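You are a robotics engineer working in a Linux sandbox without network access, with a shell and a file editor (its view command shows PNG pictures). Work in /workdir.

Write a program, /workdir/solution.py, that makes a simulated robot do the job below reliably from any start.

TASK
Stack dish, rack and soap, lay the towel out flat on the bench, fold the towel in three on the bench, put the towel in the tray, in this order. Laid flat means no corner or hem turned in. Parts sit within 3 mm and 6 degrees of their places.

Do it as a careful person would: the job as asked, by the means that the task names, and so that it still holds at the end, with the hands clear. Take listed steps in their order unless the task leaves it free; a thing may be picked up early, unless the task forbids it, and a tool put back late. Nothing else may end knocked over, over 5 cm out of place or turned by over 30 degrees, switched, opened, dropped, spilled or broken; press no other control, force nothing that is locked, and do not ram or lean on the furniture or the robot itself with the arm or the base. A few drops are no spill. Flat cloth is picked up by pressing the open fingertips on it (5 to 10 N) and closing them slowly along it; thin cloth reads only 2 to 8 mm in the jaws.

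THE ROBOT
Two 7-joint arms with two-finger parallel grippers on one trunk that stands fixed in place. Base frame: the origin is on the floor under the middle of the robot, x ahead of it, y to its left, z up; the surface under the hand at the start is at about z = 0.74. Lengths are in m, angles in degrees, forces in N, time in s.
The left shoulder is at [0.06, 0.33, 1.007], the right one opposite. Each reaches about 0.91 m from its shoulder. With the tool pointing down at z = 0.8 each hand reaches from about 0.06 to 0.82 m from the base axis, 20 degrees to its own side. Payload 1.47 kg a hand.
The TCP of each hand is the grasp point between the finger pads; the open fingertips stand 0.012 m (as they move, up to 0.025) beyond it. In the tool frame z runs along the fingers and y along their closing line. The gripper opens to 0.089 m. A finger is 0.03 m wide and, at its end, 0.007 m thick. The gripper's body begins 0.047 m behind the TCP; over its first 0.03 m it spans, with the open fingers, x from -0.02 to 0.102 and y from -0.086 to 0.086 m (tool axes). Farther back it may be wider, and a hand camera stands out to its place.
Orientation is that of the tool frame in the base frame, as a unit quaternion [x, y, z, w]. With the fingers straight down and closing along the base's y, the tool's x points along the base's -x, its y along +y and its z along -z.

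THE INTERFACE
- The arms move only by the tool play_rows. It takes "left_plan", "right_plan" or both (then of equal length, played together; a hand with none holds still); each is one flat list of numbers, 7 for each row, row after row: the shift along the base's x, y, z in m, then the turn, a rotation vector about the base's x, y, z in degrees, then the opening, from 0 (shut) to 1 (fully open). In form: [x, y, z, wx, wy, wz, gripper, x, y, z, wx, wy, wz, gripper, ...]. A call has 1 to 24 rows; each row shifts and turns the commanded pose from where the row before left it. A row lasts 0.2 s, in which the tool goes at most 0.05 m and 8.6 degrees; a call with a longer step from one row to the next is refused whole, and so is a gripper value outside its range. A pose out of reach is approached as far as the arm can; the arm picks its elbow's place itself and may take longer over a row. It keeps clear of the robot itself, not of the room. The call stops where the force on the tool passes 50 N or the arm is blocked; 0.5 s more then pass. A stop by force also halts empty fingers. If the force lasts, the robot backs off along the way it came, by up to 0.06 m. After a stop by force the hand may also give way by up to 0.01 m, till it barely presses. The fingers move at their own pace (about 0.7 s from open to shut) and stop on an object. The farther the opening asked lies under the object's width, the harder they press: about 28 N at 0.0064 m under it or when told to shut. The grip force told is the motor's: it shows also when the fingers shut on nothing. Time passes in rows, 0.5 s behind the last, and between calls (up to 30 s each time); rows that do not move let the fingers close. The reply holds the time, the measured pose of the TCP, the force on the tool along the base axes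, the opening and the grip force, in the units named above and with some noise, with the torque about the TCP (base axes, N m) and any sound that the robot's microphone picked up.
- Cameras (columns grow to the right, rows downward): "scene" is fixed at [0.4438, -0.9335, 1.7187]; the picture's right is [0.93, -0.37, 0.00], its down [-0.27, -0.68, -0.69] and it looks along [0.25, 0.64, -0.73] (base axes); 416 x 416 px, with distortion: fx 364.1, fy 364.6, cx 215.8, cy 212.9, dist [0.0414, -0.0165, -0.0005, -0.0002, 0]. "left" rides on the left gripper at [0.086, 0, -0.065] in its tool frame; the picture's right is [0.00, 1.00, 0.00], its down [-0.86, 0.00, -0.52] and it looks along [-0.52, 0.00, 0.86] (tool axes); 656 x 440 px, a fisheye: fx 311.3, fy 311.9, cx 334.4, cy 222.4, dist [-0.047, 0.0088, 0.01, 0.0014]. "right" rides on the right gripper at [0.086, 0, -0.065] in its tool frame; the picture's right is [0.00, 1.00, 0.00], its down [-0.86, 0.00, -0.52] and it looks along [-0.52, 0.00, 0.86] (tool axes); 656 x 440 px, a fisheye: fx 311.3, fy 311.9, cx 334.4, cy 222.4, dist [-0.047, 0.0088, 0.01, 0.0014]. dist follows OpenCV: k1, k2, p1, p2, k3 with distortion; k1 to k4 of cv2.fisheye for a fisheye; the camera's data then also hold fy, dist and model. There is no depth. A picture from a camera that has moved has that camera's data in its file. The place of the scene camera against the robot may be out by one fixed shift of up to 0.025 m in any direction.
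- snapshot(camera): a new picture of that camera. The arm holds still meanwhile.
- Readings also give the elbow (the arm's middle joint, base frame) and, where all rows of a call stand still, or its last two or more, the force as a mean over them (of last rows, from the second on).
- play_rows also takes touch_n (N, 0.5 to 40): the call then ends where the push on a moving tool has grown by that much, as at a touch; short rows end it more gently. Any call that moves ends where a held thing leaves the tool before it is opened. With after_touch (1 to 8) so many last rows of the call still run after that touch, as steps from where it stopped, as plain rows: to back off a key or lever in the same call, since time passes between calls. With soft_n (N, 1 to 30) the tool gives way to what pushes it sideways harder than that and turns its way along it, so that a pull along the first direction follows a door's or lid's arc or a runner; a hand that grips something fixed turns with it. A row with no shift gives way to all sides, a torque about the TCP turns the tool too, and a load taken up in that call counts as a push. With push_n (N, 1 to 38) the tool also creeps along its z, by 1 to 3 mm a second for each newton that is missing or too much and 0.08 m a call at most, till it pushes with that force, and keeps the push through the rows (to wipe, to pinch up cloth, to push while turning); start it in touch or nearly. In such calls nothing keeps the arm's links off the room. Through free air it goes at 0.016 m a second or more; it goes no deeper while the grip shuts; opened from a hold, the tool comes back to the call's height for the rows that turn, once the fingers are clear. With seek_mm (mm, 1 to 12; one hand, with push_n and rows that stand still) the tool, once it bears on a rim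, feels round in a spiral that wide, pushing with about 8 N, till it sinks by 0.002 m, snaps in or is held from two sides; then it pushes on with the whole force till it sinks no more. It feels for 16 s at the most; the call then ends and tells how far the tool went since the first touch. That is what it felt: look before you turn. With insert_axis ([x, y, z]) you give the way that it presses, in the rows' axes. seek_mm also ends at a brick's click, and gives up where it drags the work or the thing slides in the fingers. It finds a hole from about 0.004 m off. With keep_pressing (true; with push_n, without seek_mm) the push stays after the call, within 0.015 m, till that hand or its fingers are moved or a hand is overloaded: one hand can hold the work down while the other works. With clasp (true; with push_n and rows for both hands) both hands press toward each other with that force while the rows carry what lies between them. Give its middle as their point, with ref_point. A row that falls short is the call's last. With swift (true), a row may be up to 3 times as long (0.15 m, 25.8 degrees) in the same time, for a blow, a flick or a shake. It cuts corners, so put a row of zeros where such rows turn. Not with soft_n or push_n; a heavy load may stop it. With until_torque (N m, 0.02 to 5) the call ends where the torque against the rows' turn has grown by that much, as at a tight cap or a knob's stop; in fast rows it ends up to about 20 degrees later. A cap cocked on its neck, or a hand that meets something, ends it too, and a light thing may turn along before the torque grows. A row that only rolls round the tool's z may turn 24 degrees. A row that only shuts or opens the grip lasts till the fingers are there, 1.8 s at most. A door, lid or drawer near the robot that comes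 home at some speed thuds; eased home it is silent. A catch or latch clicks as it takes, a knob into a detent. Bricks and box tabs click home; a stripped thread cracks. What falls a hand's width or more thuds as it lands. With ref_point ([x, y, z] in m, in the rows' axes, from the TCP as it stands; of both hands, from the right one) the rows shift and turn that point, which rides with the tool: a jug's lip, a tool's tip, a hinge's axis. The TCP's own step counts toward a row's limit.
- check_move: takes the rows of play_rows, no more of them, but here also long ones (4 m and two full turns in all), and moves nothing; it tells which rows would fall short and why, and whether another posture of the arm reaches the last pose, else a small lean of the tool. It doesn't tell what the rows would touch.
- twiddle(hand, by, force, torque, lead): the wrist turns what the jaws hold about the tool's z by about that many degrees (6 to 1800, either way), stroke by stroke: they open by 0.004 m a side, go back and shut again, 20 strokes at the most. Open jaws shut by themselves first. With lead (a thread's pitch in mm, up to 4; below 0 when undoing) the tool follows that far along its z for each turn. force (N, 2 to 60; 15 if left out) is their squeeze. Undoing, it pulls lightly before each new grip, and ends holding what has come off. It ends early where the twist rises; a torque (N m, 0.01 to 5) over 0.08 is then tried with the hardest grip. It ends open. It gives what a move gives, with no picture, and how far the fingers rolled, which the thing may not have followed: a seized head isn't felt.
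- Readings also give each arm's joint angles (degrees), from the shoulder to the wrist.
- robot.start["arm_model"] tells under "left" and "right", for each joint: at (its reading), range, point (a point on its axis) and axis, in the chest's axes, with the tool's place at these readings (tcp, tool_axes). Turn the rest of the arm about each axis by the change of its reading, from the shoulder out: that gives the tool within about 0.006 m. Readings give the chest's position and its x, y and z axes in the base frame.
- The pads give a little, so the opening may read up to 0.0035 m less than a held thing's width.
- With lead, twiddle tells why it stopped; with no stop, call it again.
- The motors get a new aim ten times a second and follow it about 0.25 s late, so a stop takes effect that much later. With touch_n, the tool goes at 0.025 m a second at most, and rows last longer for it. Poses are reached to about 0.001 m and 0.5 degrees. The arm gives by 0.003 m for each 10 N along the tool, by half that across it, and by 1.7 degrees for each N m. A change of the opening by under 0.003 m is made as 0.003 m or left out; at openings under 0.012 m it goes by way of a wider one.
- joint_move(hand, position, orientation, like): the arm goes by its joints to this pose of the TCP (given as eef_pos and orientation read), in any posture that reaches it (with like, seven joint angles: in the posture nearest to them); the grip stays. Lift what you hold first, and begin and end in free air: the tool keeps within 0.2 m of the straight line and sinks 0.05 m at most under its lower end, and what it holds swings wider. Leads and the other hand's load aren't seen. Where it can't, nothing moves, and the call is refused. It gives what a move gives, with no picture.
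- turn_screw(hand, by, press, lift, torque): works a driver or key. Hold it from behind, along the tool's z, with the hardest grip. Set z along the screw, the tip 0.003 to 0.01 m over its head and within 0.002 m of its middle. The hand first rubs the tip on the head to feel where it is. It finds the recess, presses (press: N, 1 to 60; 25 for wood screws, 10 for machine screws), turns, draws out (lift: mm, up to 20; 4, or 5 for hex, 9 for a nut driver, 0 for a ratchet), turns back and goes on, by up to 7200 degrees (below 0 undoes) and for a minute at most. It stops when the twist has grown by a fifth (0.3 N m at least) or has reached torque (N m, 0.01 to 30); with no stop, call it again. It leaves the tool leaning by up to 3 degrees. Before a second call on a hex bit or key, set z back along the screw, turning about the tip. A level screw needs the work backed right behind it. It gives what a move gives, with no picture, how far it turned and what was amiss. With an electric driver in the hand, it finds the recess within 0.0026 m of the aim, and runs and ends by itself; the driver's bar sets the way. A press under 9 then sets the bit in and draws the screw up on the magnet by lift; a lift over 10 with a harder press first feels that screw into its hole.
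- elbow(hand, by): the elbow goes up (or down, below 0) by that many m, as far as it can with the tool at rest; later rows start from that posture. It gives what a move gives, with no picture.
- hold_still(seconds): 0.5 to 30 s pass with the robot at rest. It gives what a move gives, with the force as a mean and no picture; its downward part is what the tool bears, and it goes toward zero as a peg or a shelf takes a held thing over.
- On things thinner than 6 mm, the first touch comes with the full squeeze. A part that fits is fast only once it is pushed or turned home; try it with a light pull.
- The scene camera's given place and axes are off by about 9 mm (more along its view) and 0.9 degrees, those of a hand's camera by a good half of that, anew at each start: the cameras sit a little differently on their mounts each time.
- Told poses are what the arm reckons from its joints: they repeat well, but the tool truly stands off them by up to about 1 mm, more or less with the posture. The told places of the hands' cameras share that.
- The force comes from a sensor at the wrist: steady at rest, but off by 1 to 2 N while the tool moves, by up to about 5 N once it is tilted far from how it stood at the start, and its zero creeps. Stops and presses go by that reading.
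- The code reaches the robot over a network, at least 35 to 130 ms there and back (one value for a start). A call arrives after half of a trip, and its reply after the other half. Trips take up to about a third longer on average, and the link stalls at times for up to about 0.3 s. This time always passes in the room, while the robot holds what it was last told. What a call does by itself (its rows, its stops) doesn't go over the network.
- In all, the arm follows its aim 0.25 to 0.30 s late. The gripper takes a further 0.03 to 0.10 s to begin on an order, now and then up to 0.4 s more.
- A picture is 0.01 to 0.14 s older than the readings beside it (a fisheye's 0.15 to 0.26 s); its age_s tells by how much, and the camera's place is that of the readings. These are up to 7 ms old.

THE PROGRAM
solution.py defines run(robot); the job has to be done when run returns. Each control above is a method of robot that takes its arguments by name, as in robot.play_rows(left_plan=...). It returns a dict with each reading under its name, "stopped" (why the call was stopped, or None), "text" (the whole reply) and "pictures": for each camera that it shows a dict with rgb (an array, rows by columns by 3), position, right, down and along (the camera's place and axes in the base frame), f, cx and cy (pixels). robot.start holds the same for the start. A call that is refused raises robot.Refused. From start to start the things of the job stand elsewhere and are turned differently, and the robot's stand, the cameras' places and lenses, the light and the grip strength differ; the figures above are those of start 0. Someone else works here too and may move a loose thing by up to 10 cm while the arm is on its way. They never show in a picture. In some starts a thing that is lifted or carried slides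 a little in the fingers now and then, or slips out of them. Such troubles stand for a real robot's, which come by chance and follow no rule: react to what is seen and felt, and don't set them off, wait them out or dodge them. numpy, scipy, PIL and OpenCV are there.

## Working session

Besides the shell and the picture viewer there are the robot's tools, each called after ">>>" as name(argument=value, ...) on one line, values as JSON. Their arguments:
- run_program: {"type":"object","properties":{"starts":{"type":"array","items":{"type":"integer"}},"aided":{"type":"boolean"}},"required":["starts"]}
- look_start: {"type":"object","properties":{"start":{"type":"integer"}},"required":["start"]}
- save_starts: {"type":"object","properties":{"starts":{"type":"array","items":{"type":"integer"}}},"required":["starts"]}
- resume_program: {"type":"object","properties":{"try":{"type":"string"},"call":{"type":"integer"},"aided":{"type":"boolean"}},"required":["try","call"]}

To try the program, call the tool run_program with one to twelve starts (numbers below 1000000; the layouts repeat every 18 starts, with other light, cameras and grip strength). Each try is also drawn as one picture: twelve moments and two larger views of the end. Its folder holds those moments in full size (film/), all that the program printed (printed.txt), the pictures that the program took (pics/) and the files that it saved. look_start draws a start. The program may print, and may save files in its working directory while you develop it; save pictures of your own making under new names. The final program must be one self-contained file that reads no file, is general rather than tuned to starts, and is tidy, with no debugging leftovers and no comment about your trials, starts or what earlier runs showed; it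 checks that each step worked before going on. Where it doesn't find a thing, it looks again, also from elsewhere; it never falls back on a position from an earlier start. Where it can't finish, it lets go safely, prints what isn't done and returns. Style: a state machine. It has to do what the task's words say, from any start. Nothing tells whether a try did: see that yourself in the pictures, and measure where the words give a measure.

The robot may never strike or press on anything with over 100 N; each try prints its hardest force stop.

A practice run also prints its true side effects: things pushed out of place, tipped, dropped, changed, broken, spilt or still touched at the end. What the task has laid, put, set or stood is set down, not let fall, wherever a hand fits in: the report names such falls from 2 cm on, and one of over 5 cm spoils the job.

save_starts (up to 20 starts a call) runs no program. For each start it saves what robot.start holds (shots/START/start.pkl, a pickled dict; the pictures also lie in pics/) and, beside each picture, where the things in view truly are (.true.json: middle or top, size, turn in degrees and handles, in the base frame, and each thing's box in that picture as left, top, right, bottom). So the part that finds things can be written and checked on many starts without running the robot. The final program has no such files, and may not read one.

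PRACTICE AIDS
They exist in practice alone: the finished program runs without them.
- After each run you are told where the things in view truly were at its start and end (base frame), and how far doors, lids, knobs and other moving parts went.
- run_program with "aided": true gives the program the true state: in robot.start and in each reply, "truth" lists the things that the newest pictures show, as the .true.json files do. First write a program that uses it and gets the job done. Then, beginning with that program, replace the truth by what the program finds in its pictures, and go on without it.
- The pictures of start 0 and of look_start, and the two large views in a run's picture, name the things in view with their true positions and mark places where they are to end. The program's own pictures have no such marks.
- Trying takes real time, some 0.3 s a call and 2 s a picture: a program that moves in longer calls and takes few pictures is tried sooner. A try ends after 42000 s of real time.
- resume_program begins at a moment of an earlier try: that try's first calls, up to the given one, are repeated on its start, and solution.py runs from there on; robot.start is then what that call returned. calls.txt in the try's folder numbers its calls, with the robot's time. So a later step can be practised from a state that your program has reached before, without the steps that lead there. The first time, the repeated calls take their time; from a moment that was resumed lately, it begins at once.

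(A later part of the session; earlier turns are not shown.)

```bash
cd /workdir; ls; ls src dev; wc -l src/*.py; ls runs 2>/dev/null | tail -5
```

```text
dev
pics
runs
shots
solution.py
src
start0
dev:
a_motion_v1.py
base.py
c1.py
e1.py
e2.py
e3.py
e4.py
e5.py
e6.py
e7.py
e8.py
e9.py
f0.py
f1.py
f2.py
f3.py
g0.py
g1.py
h.py
ins.py
k1.py
k2.py
k3.py
k4.py
k5.py
k6.py
k7.py
k8.py
lay.py
mk.sh
mont.py
mounts14.pkl
p1.py
p2.py
p3.py
places.pkl
rep.py
s1.py
s2.py
s3.py
s4.py
sim.py
simv.py
smoke.py
sub.py
t1.py
t2.py
t3.py
t4.py
t5.py
t6.py
top.py
v1.py
v2.py
v3.py
v4.py
v5.py
v6.py
v7.py
why.py
x_common.py

src:
a_motion.py
b_vision.py
c_parts.py
d_eyes.py
e_stack.py
f_cloth.py
g_open.py
h_fold.py
j_job.py
   447 src/a_motion.py
   158 src/b_vision.py
   233 src/c_parts.py
    44 src/d_eyes.py
   334 src/e_stack.py
   173 src/f_cloth.py
   276 src/g_open.py
   158 src/h_fold.py
   207 src/j_job.py
  2030 total
026_start2
026_start3
026_start5
026_start7
026_start9
```

```bash
cd /workdir; cat src/f_cloth.py src/g_open.py
```

```text
# ---------------------------------------------------------------- the towel in pictures

TOWEL_SIZE = np.array([0.40, 0.30])
CLOTH_Z = BENCH_Z + 0.005
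LAYER = 0.006
# By the number of folds: the outline's size, its tolerance, the share of its box that it fills, its deepest dent.
SHAPES = (((0.403, 0.303), (0.013, 0.013), 0.955, 0.013),
          ((0.268, 0.305), (0.025, 0.025), 0.91, 0.028),
          ((0.135, 0.31), (0.03, 0.035), 0.85, 0.035))


class Tip:
    """A place where the towel's outline comes to a point: where it points, and how wide it opens in degrees."""

    def __init__(self, p, out, spread):
        self.p, self.out, self.spread = p, out, spread


class Sheet:
    """The towel's outline on the bench, as one or more pictures show it."""

    def __init__(self, views, middle, half, z=CLOTH_Z):
        self.views = views
        self.grid = grid = Grid(middle, half, z, 0.002)
        found = np.array([view.classes(grid.points) for view in views])
        self.seen = (found != UNSEEN).any(0)
        pink = ndimage.binary_closing(self.seen & np.isin(found, (PINK, UNSEEN)).all(0), iterations=2)
        blobs = grid.blobs(ndimage.binary_opening(pink, iterations=2), 0.0008)
        if not blobs:
            raise Trouble("the towel is not in sight")
        self.mask = ndimage.binary_fill_holes(np.any(blobs, axis=0))
        self.area = self.mask.sum() * grid.pitch ** 2
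        self.box = grid.box(self.mask)
        self.outline = grid.points[self.mask & ~ndimage.binary_erosion(self.mask)][:, :2]
        self.cut_off = grid.read(ndimage.binary_erosion(self.seen, iterations=4), self.outline) < 0.5

    def tips(self, radius=0.05):
        reach = int(radius / self.grid.pitch)
        offsets = np.stack(np.meshgrid(*[np.arange(-reach, reach + 1)] * 2), -1)
        disk = (length(offsets) <= reach) / (length(offsets) <= reach).sum()
        cover, known, *pull = (cv2.filter2D(image.astype(np.float32), -1, kernel, borderType=cv2.BORDER_CONSTANT)
                               for image, kernel in ((self.mask, disk), (self.seen, disk), (self.mask, disk * offsets[..., 0]),
                                                     (self.mask, disk * offsets[..., 1])))
        inside = ndimage.binary_erosion(self.seen, iterations=6)
        found = []
        for contour in cv2.findContours(self.mask.astype(np.uint8), cv2.RETR_EXTERNAL, cv2.CHAIN_APPROX_NONE)[0]:
            x, y = contour[:, 0].T
            share = cover[y, x] + (1 - known[y, x]) / 2
            for k in np.argsort(share):
                p = self.grid.place([x[k], y[k]])
                lowest = share[k] <= np.take(share, np.arange(k - reach // 2, k + reach // 2 + 1), mode="wrap").min()
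                if share[k] < 0.42 and lowest and inside[y[k], x[k]] and all(length(p - tip.p) > 0.03 for tip in found):
                    found.append(Tip(p, -unit([pull[0][y[k], x[k]], pull[1][y[k], x[k]]]), 360 * float(cover[y[k], x[k]])))
        return found

    def missing(self, xy):
        """How far these points are from the cloth."""
        return self.grid.read(ndimage.distance_transform_edt(~self.mask) * self.grid.pitch, xy)

    def strays_from(self, other):
        """How far this outline is off an earlier one, leaving aside the worst fifth."""
        if self.cut_off.all():
            return np.inf
        depth = ndimage.distance_transform_edt(other.mask) + ndimage.distance_transform_edt(~other.mask)
        return np.percentile(other.grid.read(depth * other.grid.pitch, self.outline[~self.cut_off]), 80)

    def frame(self, angle):
        """The least rectangle round the outline, its first axis near this bearing."""
        turn = wrap(self.box.angle - angle, 90)
        swapped = abs(wrap(self.box.angle - angle, 180)) > 45
        return Patch(self.box.middle, angle + turn, self.box.size[::-1] if swapped else self.box.size)

    def looks_folded(self, frame, folds):
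        """Whether the outline is the full rectangle that the towel makes with this many folds across the frame."""
        size, tolerance, share, dent = SHAPES[folds]
        return bool((np.abs(frame.size - size) < tolerance).all() and self.area > share * frame.size.prod()
                    and self.missing(frame.outline()).max() < dent)

    def hem(self, angle, end):
        """The short hem at the near (-1) or the far (1) end, as a patch with no length, if both its corners show."""
        best = (30.0, None)
        for left, right in itertools.permutations(self.tips(), 2):
            hem = Patch((left.p + right.p) / 2, bearing(left.p - right.p) - 90, (0.0, length(left.p - right.p)))
            hem.angle = angle + wrap(hem.angle - angle)
            askew = max(abs(wrap(bearing(hem.axes @ tip.out * [end, side]) - 45)) + abs(tip.spread - 90) / 2
                        for tip, side in ((left, 1), (right, -1)))
            if abs(hem.angle - angle) < 40 and abs(hem.size[1] - TOWEL_SIZE[1] + 0.01) < 0.03 and askew < best[0]:
                best = (askew, hem)
        return best[1]

    def edge(self, angle, end):
        """The widest straight piece of the outline at the near (-1) or the far (1) end, as a patch with no length."""
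        def front(turn):
            frame = Patch((0, 0), angle + turn, (0, 0))
            uv = frame.local(self.outline)
            span = uv[end * uv[:, 0] > (end * uv[:, 0]).max() - 0.014, 1]
            ends = [frame.place([end * (end * uv[np.abs(uv[:, 1] - v + 0.025 * side) < 0.015, 0]).max(initial=-9.0), v])
                    for v, side in ((span.max(), 1), (span.min(), -1))]
            return np.ptp(span), ends

        width, (left, right) = max(map(front, range(-36, 37, 2)), key=lambda found: found[0])
        return Patch((left + right) / 2, angle + wrap(bearing(left - right) - 90 - angle), (0.0, width))


def hanging_length(view, holder):
    """How far the towel hangs down from the fingertips that hold it."""
    sideways = at(across(unit((holder - view.camera()[0])[:2])), 0.0)
    drop, aside = np.meshgrid(np.arange(0.1, 0.52, 0.003), np.arange(-0.16, 0.16, 0.003), indexing="ij")
    pink = view.classes(holder + aside[..., None] * sideways - drop[..., None] * [0.0, 0.0, 1.0]) == PINK
    pink = ndimage.binary_opening(pink, iterations=1)
    return float(drop[pink].max()) if pink.any() else 0.0


# ---------------------------------------------------------------- room on the bench

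HANDY_SPOT = (0.45, 0.0)


class Worktop:
    """What stands on the bench, and where the towel and the hands have room."""

    def __init__(self, rig, board, tray, tall):
        self.rig, self.board, self.tray = rig, board, tray
        self.grid = Grid(rig.bench.middle, 0.9, BENCH_Z, 0.005)
        points = self.grid.points
        self.to_tall = np.min([patch.gap(points) for patch in tall], axis=0)
        self.to_any = np.min([board.gap(points), self.to_tall, -rig.bench.gap(points)], axis=0)

    def gap(self, xy):
        """The room that cloth has at these places."""
        return np.minimum(self.grid.read(self.to_any, xy), self.tray.gap(xy))

    def finger_gap(self, xy):
        """The room that fingertips have at these places, which may lie in the tray."""
        to_wall = np.maximum(self.tray.gap(xy), -self.tray.gap(xy) - TRAY_WALL)
        return np.minimum(self.grid.read(self.to_any, xy), to_wall)

    def tall_gap(self, xy):
        return self.grid.read(self.to_tall, xy)

    def site(self, cloth, hands, wishes=(), aloft=(), turns=range(-90, 91, 5), facing=0.0):
        """The frame in which a step has most room, as a patch with no size.

        In that frame, `cloth` has points where the towel lies, `aloft` where it or a hand passes low over the
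        bench, and `hands` has (hand, point, height, greatest lean, the frame's axis to lean along or None).
        `wishes` are like `hands`, but the step can do without them.
        """
        rig, best = self.rig, (-np.inf, None)
        steps = np.meshgrid(np.arange(-0.45, 0.1, 0.01), np.arange(-0.3, 0.301, 0.01))
        spots = rig.bench.place(np.stack(steps, -1).reshape(-1, 2))

        def spare(axes, hand, point, height, most, along):
            xy = spots + np.asarray(point) @ axes
            out = xy - rig.arm[hand].shoulder[:2]
            out = unit(out if along is None else np.outer(out @ axes[along], axes[along]))
            return rig.spare(hand, at(xy, BENCH_Z + height), np.linspace(0.0, most, 3)[:, None, None] * out).max(0)

        for turn in turns:
            axes = Patch((0, 0), facing + turn, (0, 0)).axes
            room = self.gap(spots[:, None] + np.asarray(cloth) @ axes).min(1)
            for point in aloft:
                room = np.minimum(room, self.tall_gap(spots + np.asarray(point) @ axes))
            reach = np.min([spare(axes, *hand) for hand in hands], axis=0)
            granted = sum(np.clip(spare(axes, *wish), -0.04, 0.025) for wish in wishes)
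            score = (np.minimum(room, 0.02) + 0.15 * np.minimum(room, 0.06) + 3 * np.minimum(reach, 0.0)
                     + 0.15 * np.minimum(reach, 0.06) + 0.2 * granted - 0.0004 * abs(turn) - 0.01 * length(spots - HANDY_SPOT))
            if score.max() > best[0]:
                k = score.argmax()
                best = (score[k], Patch(spots[k], facing + turn, (0, 0)))
                best[1].room, best[1].spare = room[k], reach[k]
        return best[1]


# ---------------------------------------------------------------- holding the towel

DEEP, SHALLOW = 0.035, 0.023
HANG_HEIGHT = 0.52
HALF_OPEN = 0.55 * TOWEL_SIZE.prod()
LOW_TOP, TALL_TOP = BENCH_Z + 0.033, BENCH_Z + 0.075


class Hands:
    """Pinches, carries and lets go of cloth."""

    def __init__(self, rig, eyes, top):
        self.rig, self.eyes, self.top = rig, eyes, top
        self.flip = dict.fromkeys(HANDS, 0.0)
        low, high = ([(h, (u, 0.125 * SIDE[h]), *rest) for h in HANDS for u in ends]
                     for ends, *rest in (((-0.2, 0.175), 0.0, 35, 1), ((-0.26, 0.235), 0.41, 65, None)))
        laid = [(h, (0.175, 0.125 * SIDE[h]), 0.0, 35, None) for h in HANDS]
        cloth = np.r_[Patch((-0.012, 0), 0, TOWEL_SIZE).outline(12), [(-0.225, 0.12), (-0.225, -0.12)]]
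        self.site = top.site(cloth, low[::2] + laid + high, wishes=low[1::2])
        self.heap_site = top.site([0.13 * heading(angle) for angle in range(0, 360, 45)],
                                  [(h, (0.0, 0.1 * SIDE[h]), 0.03, 10, None) for h in HANDS], turns=[0], facing=self.site.angle / 2)

    def holding(self):
        return [h for h in HANDS if self.rig.grip[h] == 0 and self.rig.opening(h) > 0.0015]

    def apart(self):
        return length(self.rig.pose("left").tips() - self.rig.pose("right").tips())

    def overlook(self, target, angle, z):
        """The whole outline from above, with the hands clear; it takes as many pictures as that needs."""
        rig, views = self.rig, []
        elsewhere = itertools.cycle((self.top.tray.middle, self.site.middle, self.top.board.middle, rig.bench.middle))
        for turn in (0, 0, 90, 0, 90, 45):
            hand = "left" if length(target - rig.arm["left"].shoulder[:2]) < 0.72 else "right"
            wrist = wrap(angle + 90 + turn - rig.arm[hand].azimuth(target) + 30 * SIDE[hand], 180) - 30 * SIDE[hand]
            self.eyes.park(OTHER[hand])
            try:
                views.append(self.eyes.look_over(hand, target, 0.46, wrist, 14))
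                sheet = Sheet(views, rig.bench.place([-0.15, 0.0]), 0.65, z)
            except Trouble:
                target = next(elsewhere)
                continue
            if not sheet.cut_off.any():
                return sheet
            target = (sheet.box.middle + sheet.outline[sheet.cut_off].mean(0)) / 2
        raise Trouble("the towel does not show as a whole")

    def fits(self, hand, grasp, opening):
        """Whether the arm reaches a grasp, and the fingers and the gripper's body have room there."""
        top = self.top
        fingers = grasp.p + np.array([(x, y * (opening / 2 + 0.008), 0.02) for x in (-0.015, 0.015) for y in (-1, 1)]) @ grasp.axes.T
        body = grasp.p + np.array([(x, y, -0.047) for x in (-0.02, 0.04, 0.102) for y in (-0.086, 0.0, 0.086)]) @ grasp.axes.T
        ground = np.select([top.tall_gap(body) < 0.015, top.gap(body) < 0.015], [TALL_TOP, LOW_TOP], BENCH_Z + 0.015)
        return (top.finger_gap(fingers).min() > 0.003 and (body[:, 2] > ground).all()
                and self.rig.spare(hand, grasp.tips(), grasp.lean) > -0.006)

    def grasp(self, hand, xy, yaw, opening, most=30.0):
        """The pose that sets the open fingertips on the cloth at xy; it leans only about their closing line."""
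        pose = self.rig.reaching(hand, xy, 0.008, yaw, heading(yaw), most)
        return pose.backed(tip_reach(opening) - SHUT_TIP).raised(0.015 * np.sin(np.radians(length(pose.lean))))

    def tip_grasp(self, hand, tip, inset=DEEP):
        """The grasp across a tip, with the camera outside it if that can be; or None."""
        xy, rig = tip.p - inset * tip.out, self.rig
        for flip in (0.0, 180.0):
            yaw = rig.easy_yaw(hand, xy, bearing(tip.out) + flip, 360.0)
            grasp = self.grasp(hand, xy, yaw, tip_opening(inset))
            if abs(yaw - rig.arm[hand].azimuth(xy)) < 158 and self.fits(hand, grasp, tip_opening(inset)):
                return grasp
        return None

    def pinch(self, grasps, opening, drift=(0.0, 0.0), force=7.0):
        """Presses the open fingertips on the cloth and shuts them slowly; tells whether all of them caught it."""
        rig, share = self.rig, opening / FULL_OPENING
        rig.follow({h: grasp.backed(0.025) for h, grasp in grasps.items()}, step=0.02, grips=dict.fromkeys(grasps, share), settle=1)
        rig.follow(grasps, step=0.005, touch_n=4)
        rows = [np.r_[np.zeros(6), share]] * 4 + [np.r_[np.divide(drift, 8), np.zeros(4), share * k / 8] for k in range(7, -1, -1)]
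        rig.play(dict.fromkeys(grasps, rows + [np.zeros(7)]), push_n=force)
        try:
            self.carry({h: rig.pose(h).raised(0.02) for h in grasps}, step=0.01)
        except Trouble:
            return False
        return True

    def take_tip(self, hand, tip, cost, inset):
        """Pinches the tip that has the least cost, once two looks agree on it."""
        rig, height, misses = self.rig, 0.13, 0
        for _ in range(7):
            grasp = self.tip_grasp(hand, tip, inset)
            if grasp is None:
                raise Trouble("the towel's tip is out of reach")
            self.eyes.rise(hand, grasp.p[2] + height)
            rig.go(hand, rig.above(hand, height, grasp), [grasp], grip=1.0, settle=2)
            tips = [t for t in Sheet([self.eyes.look(hand)], tip.p, 0.25).tips() if self.tip_grasp(hand, t, inset)]
            if not tips:
                raise Trouble("no tip of the towel shows")
            before, tip = tip, min(tips, key=lambda t: cost(t, tip))
            if height < 0.1 and length(tip.p - before.p) < 0.015:
                grasp = self.tip_grasp(hand, tip, inset)
                self.flip[hand] = 0.0 if heading(grasp.yaw) @ tip.out > 0 else 180.0
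                if self.pinch({hand: grasp}, tip_opening(inset)):
                    return
                self.let_go([hand])
                misses, inset = misses + 1, inset + 0.007
                if misses == 2:
                    break
            height = 0.065 if length(tip.p - before.p) < 0.08 or height > 0.1 else 0.13
            cost = nearness
        raise Trouble("the towel's tip was not caught")

    def held_at(self, hand, xy, height, out, way=None):
        """The pose that holds the pinched tip this high over xy, pointing along the bearing `out` as far as may be."""
        rest = self.rig.arm[hand].azimuth(xy)
        now = self.rig.pose(hand).yaw
        yaw = np.clip(now + wrap(out - self.flip[hand] - now), rest - 140, rest + 140)
        return self.rig.reaching(hand, xy, height, yaw, way)

    def carry(self, paths, step=0.03, **options):
        """Moves hands that hold the cloth, and sees that they still do."""
        stopped = self.rig.follow(paths, step=step, **options)
        if not set(paths) <= set(self.holding()):
            raise Trouble("the towel has slipped out")
        return stopped

    def let_go(self, hands, opening=0.04, drift=(0.0, 0.0)):
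        """Opens the fingers, none of them going any lower, and lifts them off the cloth."""
        rig = self.rig
        shifts = {h: at(drift, abs(rig.pose(h).axes[2, 1]) * opening / 2) for h in hands}
        rig.play({h: [np.r_[shifts[h] / 4, np.zeros(3), opening / FULL_OPENING * k / 4] for k in range(1, 5)] for h in hands})
        rig.follow({h: rig.above(h, 0.08) for h in hands}, step=0.02)

    def sink(self, hands):
        """Lowers the hands that hold the towel till it lies on a free part of the bench."""
        paths = {}
        for hand in hands:
            pose, xy = self.rig.pose(hand), self.heap_site.place([0.0, 0.1 * SIDE[hand] * (len(hands) - 1)])
            height = np.clip(pose.tips()[2] - BENCH_Z, 0.1, 0.42)
            paths[hand] = [self.held_at(hand, xy, h, pose.yaw + self.flip[hand]) for h in (height, 0.03)]
        self.rig.follow(paths, step=0.03, gentle=True)

    def put_down(self):
        """After trouble: lays down what is still held, and opens both hands clear of it."""
        rig = self.rig
        for hand in HANDS:
            if rig.grip[hand] < 0.2 and (hand not in self.holding() or rig.pose(hand).tips()[2] < BENCH_Z + 0.045):
                self.let_go([hand])
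        if len(self.holding()) == 2:
            try:
                self.sink(HANDS)
            except Trouble:
                rig.set_grip({"right": 0.5})
        holders = self.holding()
        if len(holders) == 1:
            self.eyes.park(OTHER[holders[0]])
            self.sink(holders)
        if holders:
            self.let_go(holders)


def tip_opening(inset):
    return min(2 * inset + 0.015, 0.075)


def nearness(tip, before):
    return length(tip.p - before.p)


# ---------------------------------------------------------------- opening the towel

class Opener:
    """Gets from a heap to two neighbouring corners, by way of the corners that hang lowest."""

    def __init__(self, hands):
        self.hands, self.rig, self.eyes, self.top = hands, hands.rig, hands.eyes, hands.top
        self.holder = self.drop = None
        self.tried = []
        self.trails = {h: self.trail_site(h) for h in HANDS}
        ends = [(h, (u, v * SIDE[h]), height, most, 0) for h in HANDS for u, v, height, most in ((0.0, 0.34, 0.07, 30), (0.18, 0.22, 0.3, 60))]
        self.across = self.top.site(Patch((0.09, 0.0), 0, (0.13, 0.24)).outline(), ends,
                                    wishes=[(h, (0.11, -0.07 * SIDE[h]), 0.0, 0, None) for h in HANDS],
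                                    aloft=[(u, v) for u in (0.0, 0.1) for v in (-0.17, 0.17)], turns=range(-40, 41, 5))

    def trail_site(self, hand):
        """Where this hand trails the towel toward its own side, so that the other can take the trailing tip."""
        cloth = [(-0.02, 0.0), (0.08, 0.09), (0.08, -0.09), (0.22, 0.12), (0.22, -0.12)]
        hands = [(hand, (0.0, 0.0), HANG_HEIGHT, 60, None), (hand, (0.32, 0.0), 0.1, 40, None),
                 (OTHER[hand], (0.02, 0.0), 0.0, 0, None), (OTHER[hand], (0.12, 0.0), 0.0, 0, None)]
        return self.top.site(cloth, hands, aloft=[(0.29, 0.08), (0.29, -0.08), (-0.06, 0.06), (-0.06, -0.06)],
                             turns=range(-70, 71, 10), facing=90 * SIDE[hand])

    def take_heap(self, sheet):
        """Pinches the towel where it comes to a point, best at one that has not been tried."""
        rig, choices = self.rig, []
        for tip, hand in itertools.product(sheet.tips(), HANDS):
            grasp = self.hands.tip_grasp(hand, tip)
            if grasp and rig.best_posture(hand, [rig.above(hand, 0.13, grasp), grasp])[1] > SAFE_GAP:
                cost = abs(tip.spread - 80) / 30 - 15 * np.clip(self.top.gap([tip.p])[0], 0.0, 0.08) + length(grasp.lean) / 10
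                cost += abs(grasp.yaw - rig.arm[hand].azimuth(tip.p) - 60 * SIDE[hand]) / 200
                choices.append((cost + 2 * sum(nearness(tip, before) < 0.02 for before in self.tried), hand, tip))
        if not choices:
            raise Trouble("the towel shows no tip within reach")
        _, self.holder, tip = min(choices, key=lambda choice: choice[0])
        self.tried.append(tip)
        self.eyes.park(OTHER[self.holder])
        self.hands.take_tip(self.holder, tip, nearness, SHALLOW if sheet.area > HALF_OPEN else DEEP)

    def hang(self):
        """Lifts the towel till it hangs free, and measures it with the other hand's camera."""
        rig, hand, site = self.rig, self.holder, self.trails[self.holder]
        looker, plans = OTHER[hand], []
        for swing, distance, lean in itertools.product((50, 70, 30, 90), (0.27, 0.23), (35, 25)):
            way = heading(rig.arm[looker].azimuth(site.middle) - SIDE[looker] * swing)
            plans.append(([Pose(at(site.middle - distance * way, BENCH_Z + 0.26), bearing(way) + 90 * SIDE[looker], lean * way)],))
        pose = rig.pick(looker, plans)[0][0]
        self.eyes.rise(looker, BENCH_Z + 0.15)
        rig.go(looker, pose, grip=1.0)
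        path = [self.hands.held_at(hand, site.place([u, 0.0]), height, site.angle) for u, height in ((0.13, 0.38), (0.0, HANG_HEIGHT))]
        self.hands.carry({hand: [rig.pose(hand).raised(0.04)] + path}, gentle=True, settle=4)
        self.drop = max(hanging_length(self.eyes.look(looker), rig.pose(hand).tips()), 0.22)

    def trail(self):
        """Lays the lowest tip on the bench, and pinches it with the other hand."""
        hand, site = self.holder, self.trails[self.holder]
        path = [self.hands.held_at(hand, site.place([u, 0.0]), self.drop + dz, site.angle) for u, dz in ((0.0, 0.02), (0.1, -0.025), (0.32, -0.15))]
        self.hands.carry({hand: path}, gentle=True)
        guess = Tip(site.place([0.07, 0.0]), -site.axes[0], 90.0)
        self.hands.take_tip(OTHER[hand], guess, lambda tip, _: site.local(tip.p)[0] + 0.0005 * tip.spread, SHALLOW)
        self.holder = OTHER[hand]

    def hand_over(self):
        """The hand that held the towel first lays its part down and lets go."""
        old = OTHER[self.holder]
        site = self.trails[old]
        self.hands.carry({old: self.hands.held_at(old, site.place([0.25, 0.0]), 0.04, site.angle)})
        self.hands.let_go([old])

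    def diagonal_poses(self, u, width, height):
        """Poses that hold the diagonal; the hands lean inward, so that their cameras face the cloth."""
        site, poses = self.across, {}
        for hand in HANDS:
            pose = self.hands.held_at(hand, site.place([u, SIDE[hand] * width / 2]), height, site.angle + SIDE[hand] * 90, site.axes[0])
            lean = pose.lean - SIDE[hand] * site.axes[1] * max(30 - length(pose.lean), 0.0)
            poses[hand] = Pose(pose.tips(), pose.yaw, lean).backed(SHUT_TIP)
        return poses

    def trail_peaks(self):
        """Draws the diagonal between the hands straight, and lays the two corners that hang from it on the bench."""
        hands = self.hands
        poses = self.diagonal_poses(0.17, min(hands.apart(), 0.35), 0.36)
        hands.carry({h: [self.rig.pose(h).raised(0.03), poses[h]] for h in HANDS}, gentle=True, settle=2)
        hands.carry(self.diagonal_poses(0.17, 0.435, 0.36), step=0.004, touch_n=3)
        steps = [self.diagonal_poses(u, hands.apart(), height) for u, height in ((0.19, 0.24), (0.0, 0.1))]
        hands.carry({h: [poses[h] for poses in steps] for h in HANDS}, gentle=True, settle=2)

    def take_peak(self):
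        """Keeps the hand that is nearer to the better of these corners, and pinches that corner with the other."""
        hands, site = self.hands, self.across
        sheet = Sheet([self.eyes.look(h) for h in HANDS], site.place([0.1, 0.0]), 0.3)
        choices = []
        for tip in sheet.tips():
            u, v = site.local(tip.p)
            taker = "right" if v > 0 else "left"
            grasp = hands.tip_grasp(taker, tip, SHALLOW)
            if u > 0.06 and 0.02 < abs(v) < 0.13 and tip.out @ site.axes[0] > 0.7 and grasp:
                doubled = self.rig.opening(OTHER[taker]) > 0.0095
                cost = abs(tip.spread - 90) / 20 + abs(abs(v) - 0.07) / 0.03 - u / 0.02 + doubled + length(grasp.lean) / 10
                choices.append((cost, taker, tip))
        if not choices:
            raise Trouble("no corner trails clearly")
        _, self.holder, tip = min(choices, key=lambda choice: choice[0])
        side = SIDE[self.holder]
        hands.carry({self.holder: hands.held_at(self.holder, site.place([0.04, side * 0.14]), 0.04, site.angle + side * 90)})
        hands.let_go([self.holder])
        hands.take_tip(self.holder, tip, nearness, SHALLOW)
```

```bash
cd /workdir; cat src/h_fold.py; cat dev/g0.py dev/g1.py
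```

```text
# ---------------------------------------------------------------- laying and folding

NEAR, FAR = -1, 1
HEM_STRIP = 0.036
HEM_OPENING = HEM_STRIP + 0.009
# The sides to which the two hands' cameras point along a hem, and how far apart the hands must then be.
HEM_HOLDS = (((-90, -90), 0.2), ((90, -90), 0.135), ((90, 90), 0.2), ((-90, 90), 0.24))


def hem_of(frame, end):
    return Patch(frame.place([end * frame.size[0] / 2, 0.0]), frame.angle, (0.0, frame.size[1]))


class Folder:
    """Lays the towel flat by a short hem, and folds it."""

    def __init__(self, hands):
        self.hands, self.rig, self.eyes, self.top, self.site = hands, hands.rig, hands.eyes, hands.top, hands.site

    def corner_poses(self, u, width, height):
        site = self.site
        return {h: self.hands.held_at(h, site.place([u, SIDE[h] * width / 2]), height, site.angle + SIDE[h] * 40) for h in HANDS}

    def spread(self):
        """Lifts two pinched corners and draws the cloth between them taut; tells how far apart they then are."""
        hands = self.hands
        poses = self.corner_poses(-0.15, min(hands.apart(), 0.2), 0.43)
        hands.carry({h: [self.rig.pose(h).raised(0.03), poses[h]] for h in HANDS}, gentle=True, settle=2)
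        hands.carry(self.corner_poses(-0.15, 0.31, 0.43), step=0.004, touch_n=3)
        return hands.apart()

    def lay_out(self):
        """Lays the towel out behind its two held corners, which lead away from the robot."""
        width = self.hands.apart() - 0.008
        steps = [self.corner_poses(u, width, height) for u, height in ((-0.27, 0.43), (-0.235, 0.375), (0.11, 0.055), (0.175, 0.007))]
        self.hands.carry({h: [poses[h] for poses in steps] for h in HANDS}, gentle=True)
        self.hands.let_go(HANDS, 0.06)

    def hem_grasps(self, hem, end, most=38.0):
        """Grasps at both ends of a hem that close across it; or None."""
        rig = self.rig
        for inset, (turns, least) in itertools.product((0.025, 0.045), HEM_HOLDS):
            width = min(hem.size[1], TOWEL_SIZE[1]) - 2 * inset
            spots = {h: hem.place([-end * (HEM_STRIP - HEM_OPENING / 2), SIDE[h] * width / 2]) for h in HANDS}
            grasps = {h: self.hands.grasp(h, spots[h], hem.angle + turn, HEM_OPENING, most) for h, turn in zip(HANDS, turns)}
            if width > least and all(abs(grasp.yaw - rig.arm[h].azimuth(spots[h])) < 158 and self.hands.fits(h, grasp, HEM_OPENING)
                                     and rig.best_posture(h, [grasp.backed(0.07), grasp])[1] > SAFE_GAP for h, grasp in grasps.items()):
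                return grasps
        return None

    def take_hem(self, sheet, hem, end):
        """Pinches both ends of a hem, after a look whether the towel still lies as it did."""
        grasps = self.hem_grasps(hem, end)
        for hand in HANDS:
            self.eyes.rise(hand, BENCH_Z + 0.1)
            self.rig.go(hand, grasps[hand].backed(0.07), [grasps[hand]], grip=1.0, settle=2)
        if Sheet([self.eyes.look("left")], hem.middle, 0.22).strays_from(sheet) > 0.012:
            raise Trouble("the towel has been moved")
        if not self.hands.pinch(grasps, HEM_OPENING, -end * HEM_OPENING / 2 * hem.axes[0]):
            raise Trouble("the hem was not caught")

    def hem_path(self, frame, steps):
        """Paths for both hands through (distance along the frame, height), with the held hem across it."""
        width, paths = self.hands.apart(), {}
        for hand in HANDS:
            yaw = self.rig.pose(hand).yaw
            yaw += wrap(frame.angle + 90 - yaw, 180)
            paths[hand] = [self.rig.reaching(hand, frame.place([u, SIDE[hand] * width / 2]), height, yaw, room=0.02 * (height < 0.1))
                           for u, height in steps]
        return paths

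    def lay_anew(self, lead):
        """Lifts the towel by the held hem, so that its other end falls open, and lays it with that hem at one end."""
        def path(*steps):
            return self.hem_path(self.site, [(lead * u - 0.012, height) for u, height in steps])

        self.hands.carry(path((-0.1, 0.32), (-0.245, 0.41)), gentle=True, settle=3)
        self.hands.carry(path((-0.23, 0.37), (0.085, 0.07), (0.165, 0.045), (0.165, 0.006)), gentle=True)
        self.hands.let_go(HANDS, 0.05, 0.025 * lead * self.site.axes[0])

    def pull_needed(self, frame):
        """How far the flat towel must be drawn toward the robot for its far hem to be in reach; or None."""
        for most, pull in itertools.product((12.0, 38.0), np.arange(0.0, 0.15, 0.015)):
            rest = Patch(frame.place([TOWEL_SIZE[0] / 6 - pull, 0.0]), frame.angle, frame.size * [2 / 3, 1] + [0.02, 0.0])
            if self.top.gap(rest.outline()).min() > 0.0 and self.hem_grasps(hem_of(rest, FAR), FAR, most):
                return pull
        return None

    def fold(self, sheet, frame, end, flap, layers, pull=0.0):
        """Turns a flap of this length at one end of the frame over, onto so many layers."""
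        hem = hem_of(frame, end)
        self.take_hem(sheet, hem, end)
        start, travel, rest = end * (pull - HEM_STRIP), 2 * (flap - HEM_STRIP), 0.004 + 0.0075 * layers
        if pull:
            self.hands.carry(self.hem_path(hem, [(start, 0.02)]), step=0.02, gentle=True)
        arc = ((0.05, 0.028), (0.275, 0.073), (0.5, 0.088), (0.75, 0.073), (0.95, rest + 0.02), (1.0, rest))
        self.hands.carry(self.hem_path(hem, [(start - end * share * travel, height) for share, height in arc]), step=0.025)
        self.hands.let_go(HANDS, 0.031)


# ---------------------------------------------------------------- into the tray

PACKET_OPENING = 0.07


class Carrier:
    """Takes the folded towel by one end and lays it in the tray."""

    def __init__(self, hands):
        self.hands, self.rig, self.eyes, self.top = hands, hands.rig, hands.eyes, hands.top
        self.hand = self.lead = None

    def lay_path(self, hand, lead, yaw):
        """The poses that draw the hanging packet into the tray, the held end leading along the bearing `lead`."""
        tray = self.top.tray
        turn = wrap(tray.angle - lead, 180)
        frame = Patch(tray.middle, lead + turn, tray.size)
        return [self.rig.reaching(hand, frame.place([u, 0.0]), height, yaw + turn)
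                for u, height in ((-0.16, 0.32), (-0.145, 0.25), (0.07, 0.06), (0.105, 0.018))]

    def plan(self, packet):
        """The easiest way that the arm has room for, as (hand, path, direction into the packet, lead); or None."""
        rig, tray, found = self.rig, self.top.tray, []
        for hand, out, lead, flip in itertools.product(HANDS, (packet.angle, packet.angle + 180), (tray.angle, tray.angle + 180), (90, -90)):
            inward = -heading(out)
            xy = packet.middle - (packet.size[0] / 2 - 0.024) * inward
            yaw = rig.easy_yaw(hand, xy, out + flip, 360.0)
            pitched = self.hands.grasp(hand, xy, yaw, PACKET_OPENING, 30.0)
            grasp = Pose(pitched.p + [0.0, 0.0, 0.006], yaw, pitched.lean + 12 * inward)
            if self.hands.fits(hand, grasp, PACKET_OPENING):
                lifted = rig.reaching(hand, xy + 0.1 * inward, 0.31, yaw)
                laid = self.lay_path(hand, lead, rig.easy_yaw(hand, tray.middle, lead + flip, 360.0))
                cost = (length(grasp.lean) + 3 * length(laid[-1].lean) + length(laid[0].lean) / 3 + abs(laid[0].yaw - yaw) / 6
                        + sum(abs(pose.yaw - rig.arm[hand].azimuth(pose.p)) for pose in (grasp, laid[0])) / 10)
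                found.append((cost, hand, [grasp.backed(0.07), grasp, lifted] + laid, inward, lead))
        found.sort(key=lambda plan: plan[0])
        return next((plan[1:] for plan in found if rig.best_posture(*plan[1:3])[1] > SAFE_GAP), None)

    def take(self, sheet, plan):
        """Pinches all three layers at one end, and lifts the packet over the tray."""
        hand, path, inward, self.lead = plan
        self.hand = hand
        self.eyes.park(OTHER[hand])
        self.rig.go(hand, path[0], path[1:], grip=1.0, settle=2)
        if Sheet([self.eyes.look(hand)], path[1].p, 0.2, CLOTH_Z + LAYER).strays_from(sheet) > 0.02:
            raise Trouble("the towel has been moved")
        if not self.hands.pinch({hand: path[1]}, PACKET_OPENING, 0.015 * inward, 8.0) or self.rig.opening(hand) < 0.009:
            raise Trouble("the folded towel was not caught by all its layers")
        self.hands.carry({hand: path[2:4]}, step=0.025, gentle=True, settle=3)

    def lay(self):
        """Looks where the tray now stands, and lays the packet into it."""
        rig, hand = self.rig, self.hand
        self.top.tray = find_tray(self.eyes.look(hand), rig.bench) or self.top.tray
        self.hands.carry({hand: self.lay_path(hand, self.lead, rig.pose(hand).yaw)}, step=0.025, gentle=True)
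        self.hands.let_go([hand], 0.05)
WATCH[:]=['dish','rack','soap','towel','tray']
trace(Stacker,'survey','search','relocate','recheck','dish_site','take','sight','lower','let_go','put_back','stack','inspect','off_the_rim')
trace(Sheet,'strays_from','edge','hem')
trace(Hands,'overlook','take_tip','pinch','let_go','put_down')
trace(Opener,'take_heap','hang','trail','hand_over','trail_peaks','take_peak')
trace(Folder,'spread','lay_out','take_hem','lay_anew','pull_needed','fold')
trace(Carrier,'take','lay')
def _state(n):
    f=getattr(Job,n)
    def g(s):
        say('STATE',n)
        try: r=f(s)
        except (Trouble,s.rig.robot.Refused) as e: say('FAIL',n,e); raise
        if n=='plan_room': say('SITES',show([s.hands.site,s.opener.across,*s.opener.trails.values()]),s.eyes.mount)
        return r
    g.__name__=n; setattr(Job,n,g)
for _n in [k for k in vars(Job) if k[0]!='_' and k!='run']: _state(_n)
_hl=hanging_length
def hanging_length(*a):
    r=_hl(*a); say('DROP',r); return r
_ft=find_tray
def find_tray(*a):
    r=_ft(*a); say('TRAY',show(r)); return r
_lf=Sheet.looks_folded; BEFORE={}
def _looks(s,f,folds):
    r=_lf(s,f,folds); t=next((t for t in SPY[0].truth or [] if t['name']=='towel'),None); more=''
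    if t and folds and folds-1 in BEFORE:
        c=np.array(t['own_corners']); u=f.size[0]/2+f.local(c)[:,0]*np.sign(f.axes[0]@BEFORE[0][0].axes[0])*(1 if folds==1 else -1)
        more=' short '+','.join('%d'%(1000*(BEFORE[folds-1][0].size[0]-f.size[0]-u[k])) for k in (BEFORE[0][1][:2] if folds==1 else BEFORE[0][1][2:]))
    if r and t: BEFORE[folds]=(f,np.argsort(f.local(np.array(t['own_corners']))[:,0]))
    say('RESULT','%d%s %s %dx%d f%.0f d%.0f%s'%(folds,'+' if r else '-',t['lies_open'] if t else '',*(1000*f.size),1000*s.area/f.size.prod(),1000*s.missing(f.outline()).max(),more)); return r
Sheet.looks_folded=_looks; SPY=[]
@guarded
def run(robot):
    SPY.append(Spy(robot)); J=Job(SPY[0]); MOUNT.append(J.eyes.mount); globals()['print']=lambda *a:say('PRINT',*a); J.run()
COUNT=[0]
def _fold(self, sheet, frame, end, flap, layers, pull=0.0):
    g,H=self.rig,self.hands; v=(int(SPY[0].start['left_eef_pos'][0]*1e4)+COUNT[0])%4; COUNT[0]+=1; say('VARIANT','R%d'%v)
    hem = hem_of(frame, end); fwd=-end*frame.axes[0]
    self.take_hem(sheet, hem, end)
    start, travel, rest = end * (pull - HEM_STRIP), 2 * (flap - HEM_STRIP), 0.004 + 0.0075 * layers+(0,0.015,0.008,0.008)[v]
    if pull: H.carry(self.hem_path(hem, [(start, 0.02)]), step=0.02, gentle=True)
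    arc = ((0.05, 0.028), (0.275, 0.073), (0.5, 0.088), (0.75, 0.065), (0.92, rest + 0.012), (1.0, rest))
    P=self.hem_path(hem, [(start - end * share * travel, height) for share, height in arc])
    if v==2: P={h:[Pose(p.tips(),p.yaw,p.lean-a*fwd).backed(SHUT_TIP) for p,a in zip(P[h],(0,8,18,28,33,33))] for h in HANDS}
    H.carry(P, step=0.025)
    if v==1: H.let_go(HANDS,0.05,0.05*fwd)
    elif v==3:
        g.set_grip(dict.fromkeys(HANDS,0.03/FULL_OPENING),3)
        g.follow({h:[g.pose(h).moved_to(g.pose(h).p+at(0.055*fwd,dz)) for dz in (0.0,0.08)] for h in HANDS},step=0.015)
    else: H.let_go(HANDS, 0.031)
Folder.fold=_fold; trace(Folder,'fold')
_cf=Job.check_first_fold
def check_first_fold(s):
    r=_cf(s)
    return s.check_flat if COUNT[0]<3 and s.rig.now['clock']<520 else r
Job.check_first_fold=check_first_fold
MOST_SECONDS=760
```

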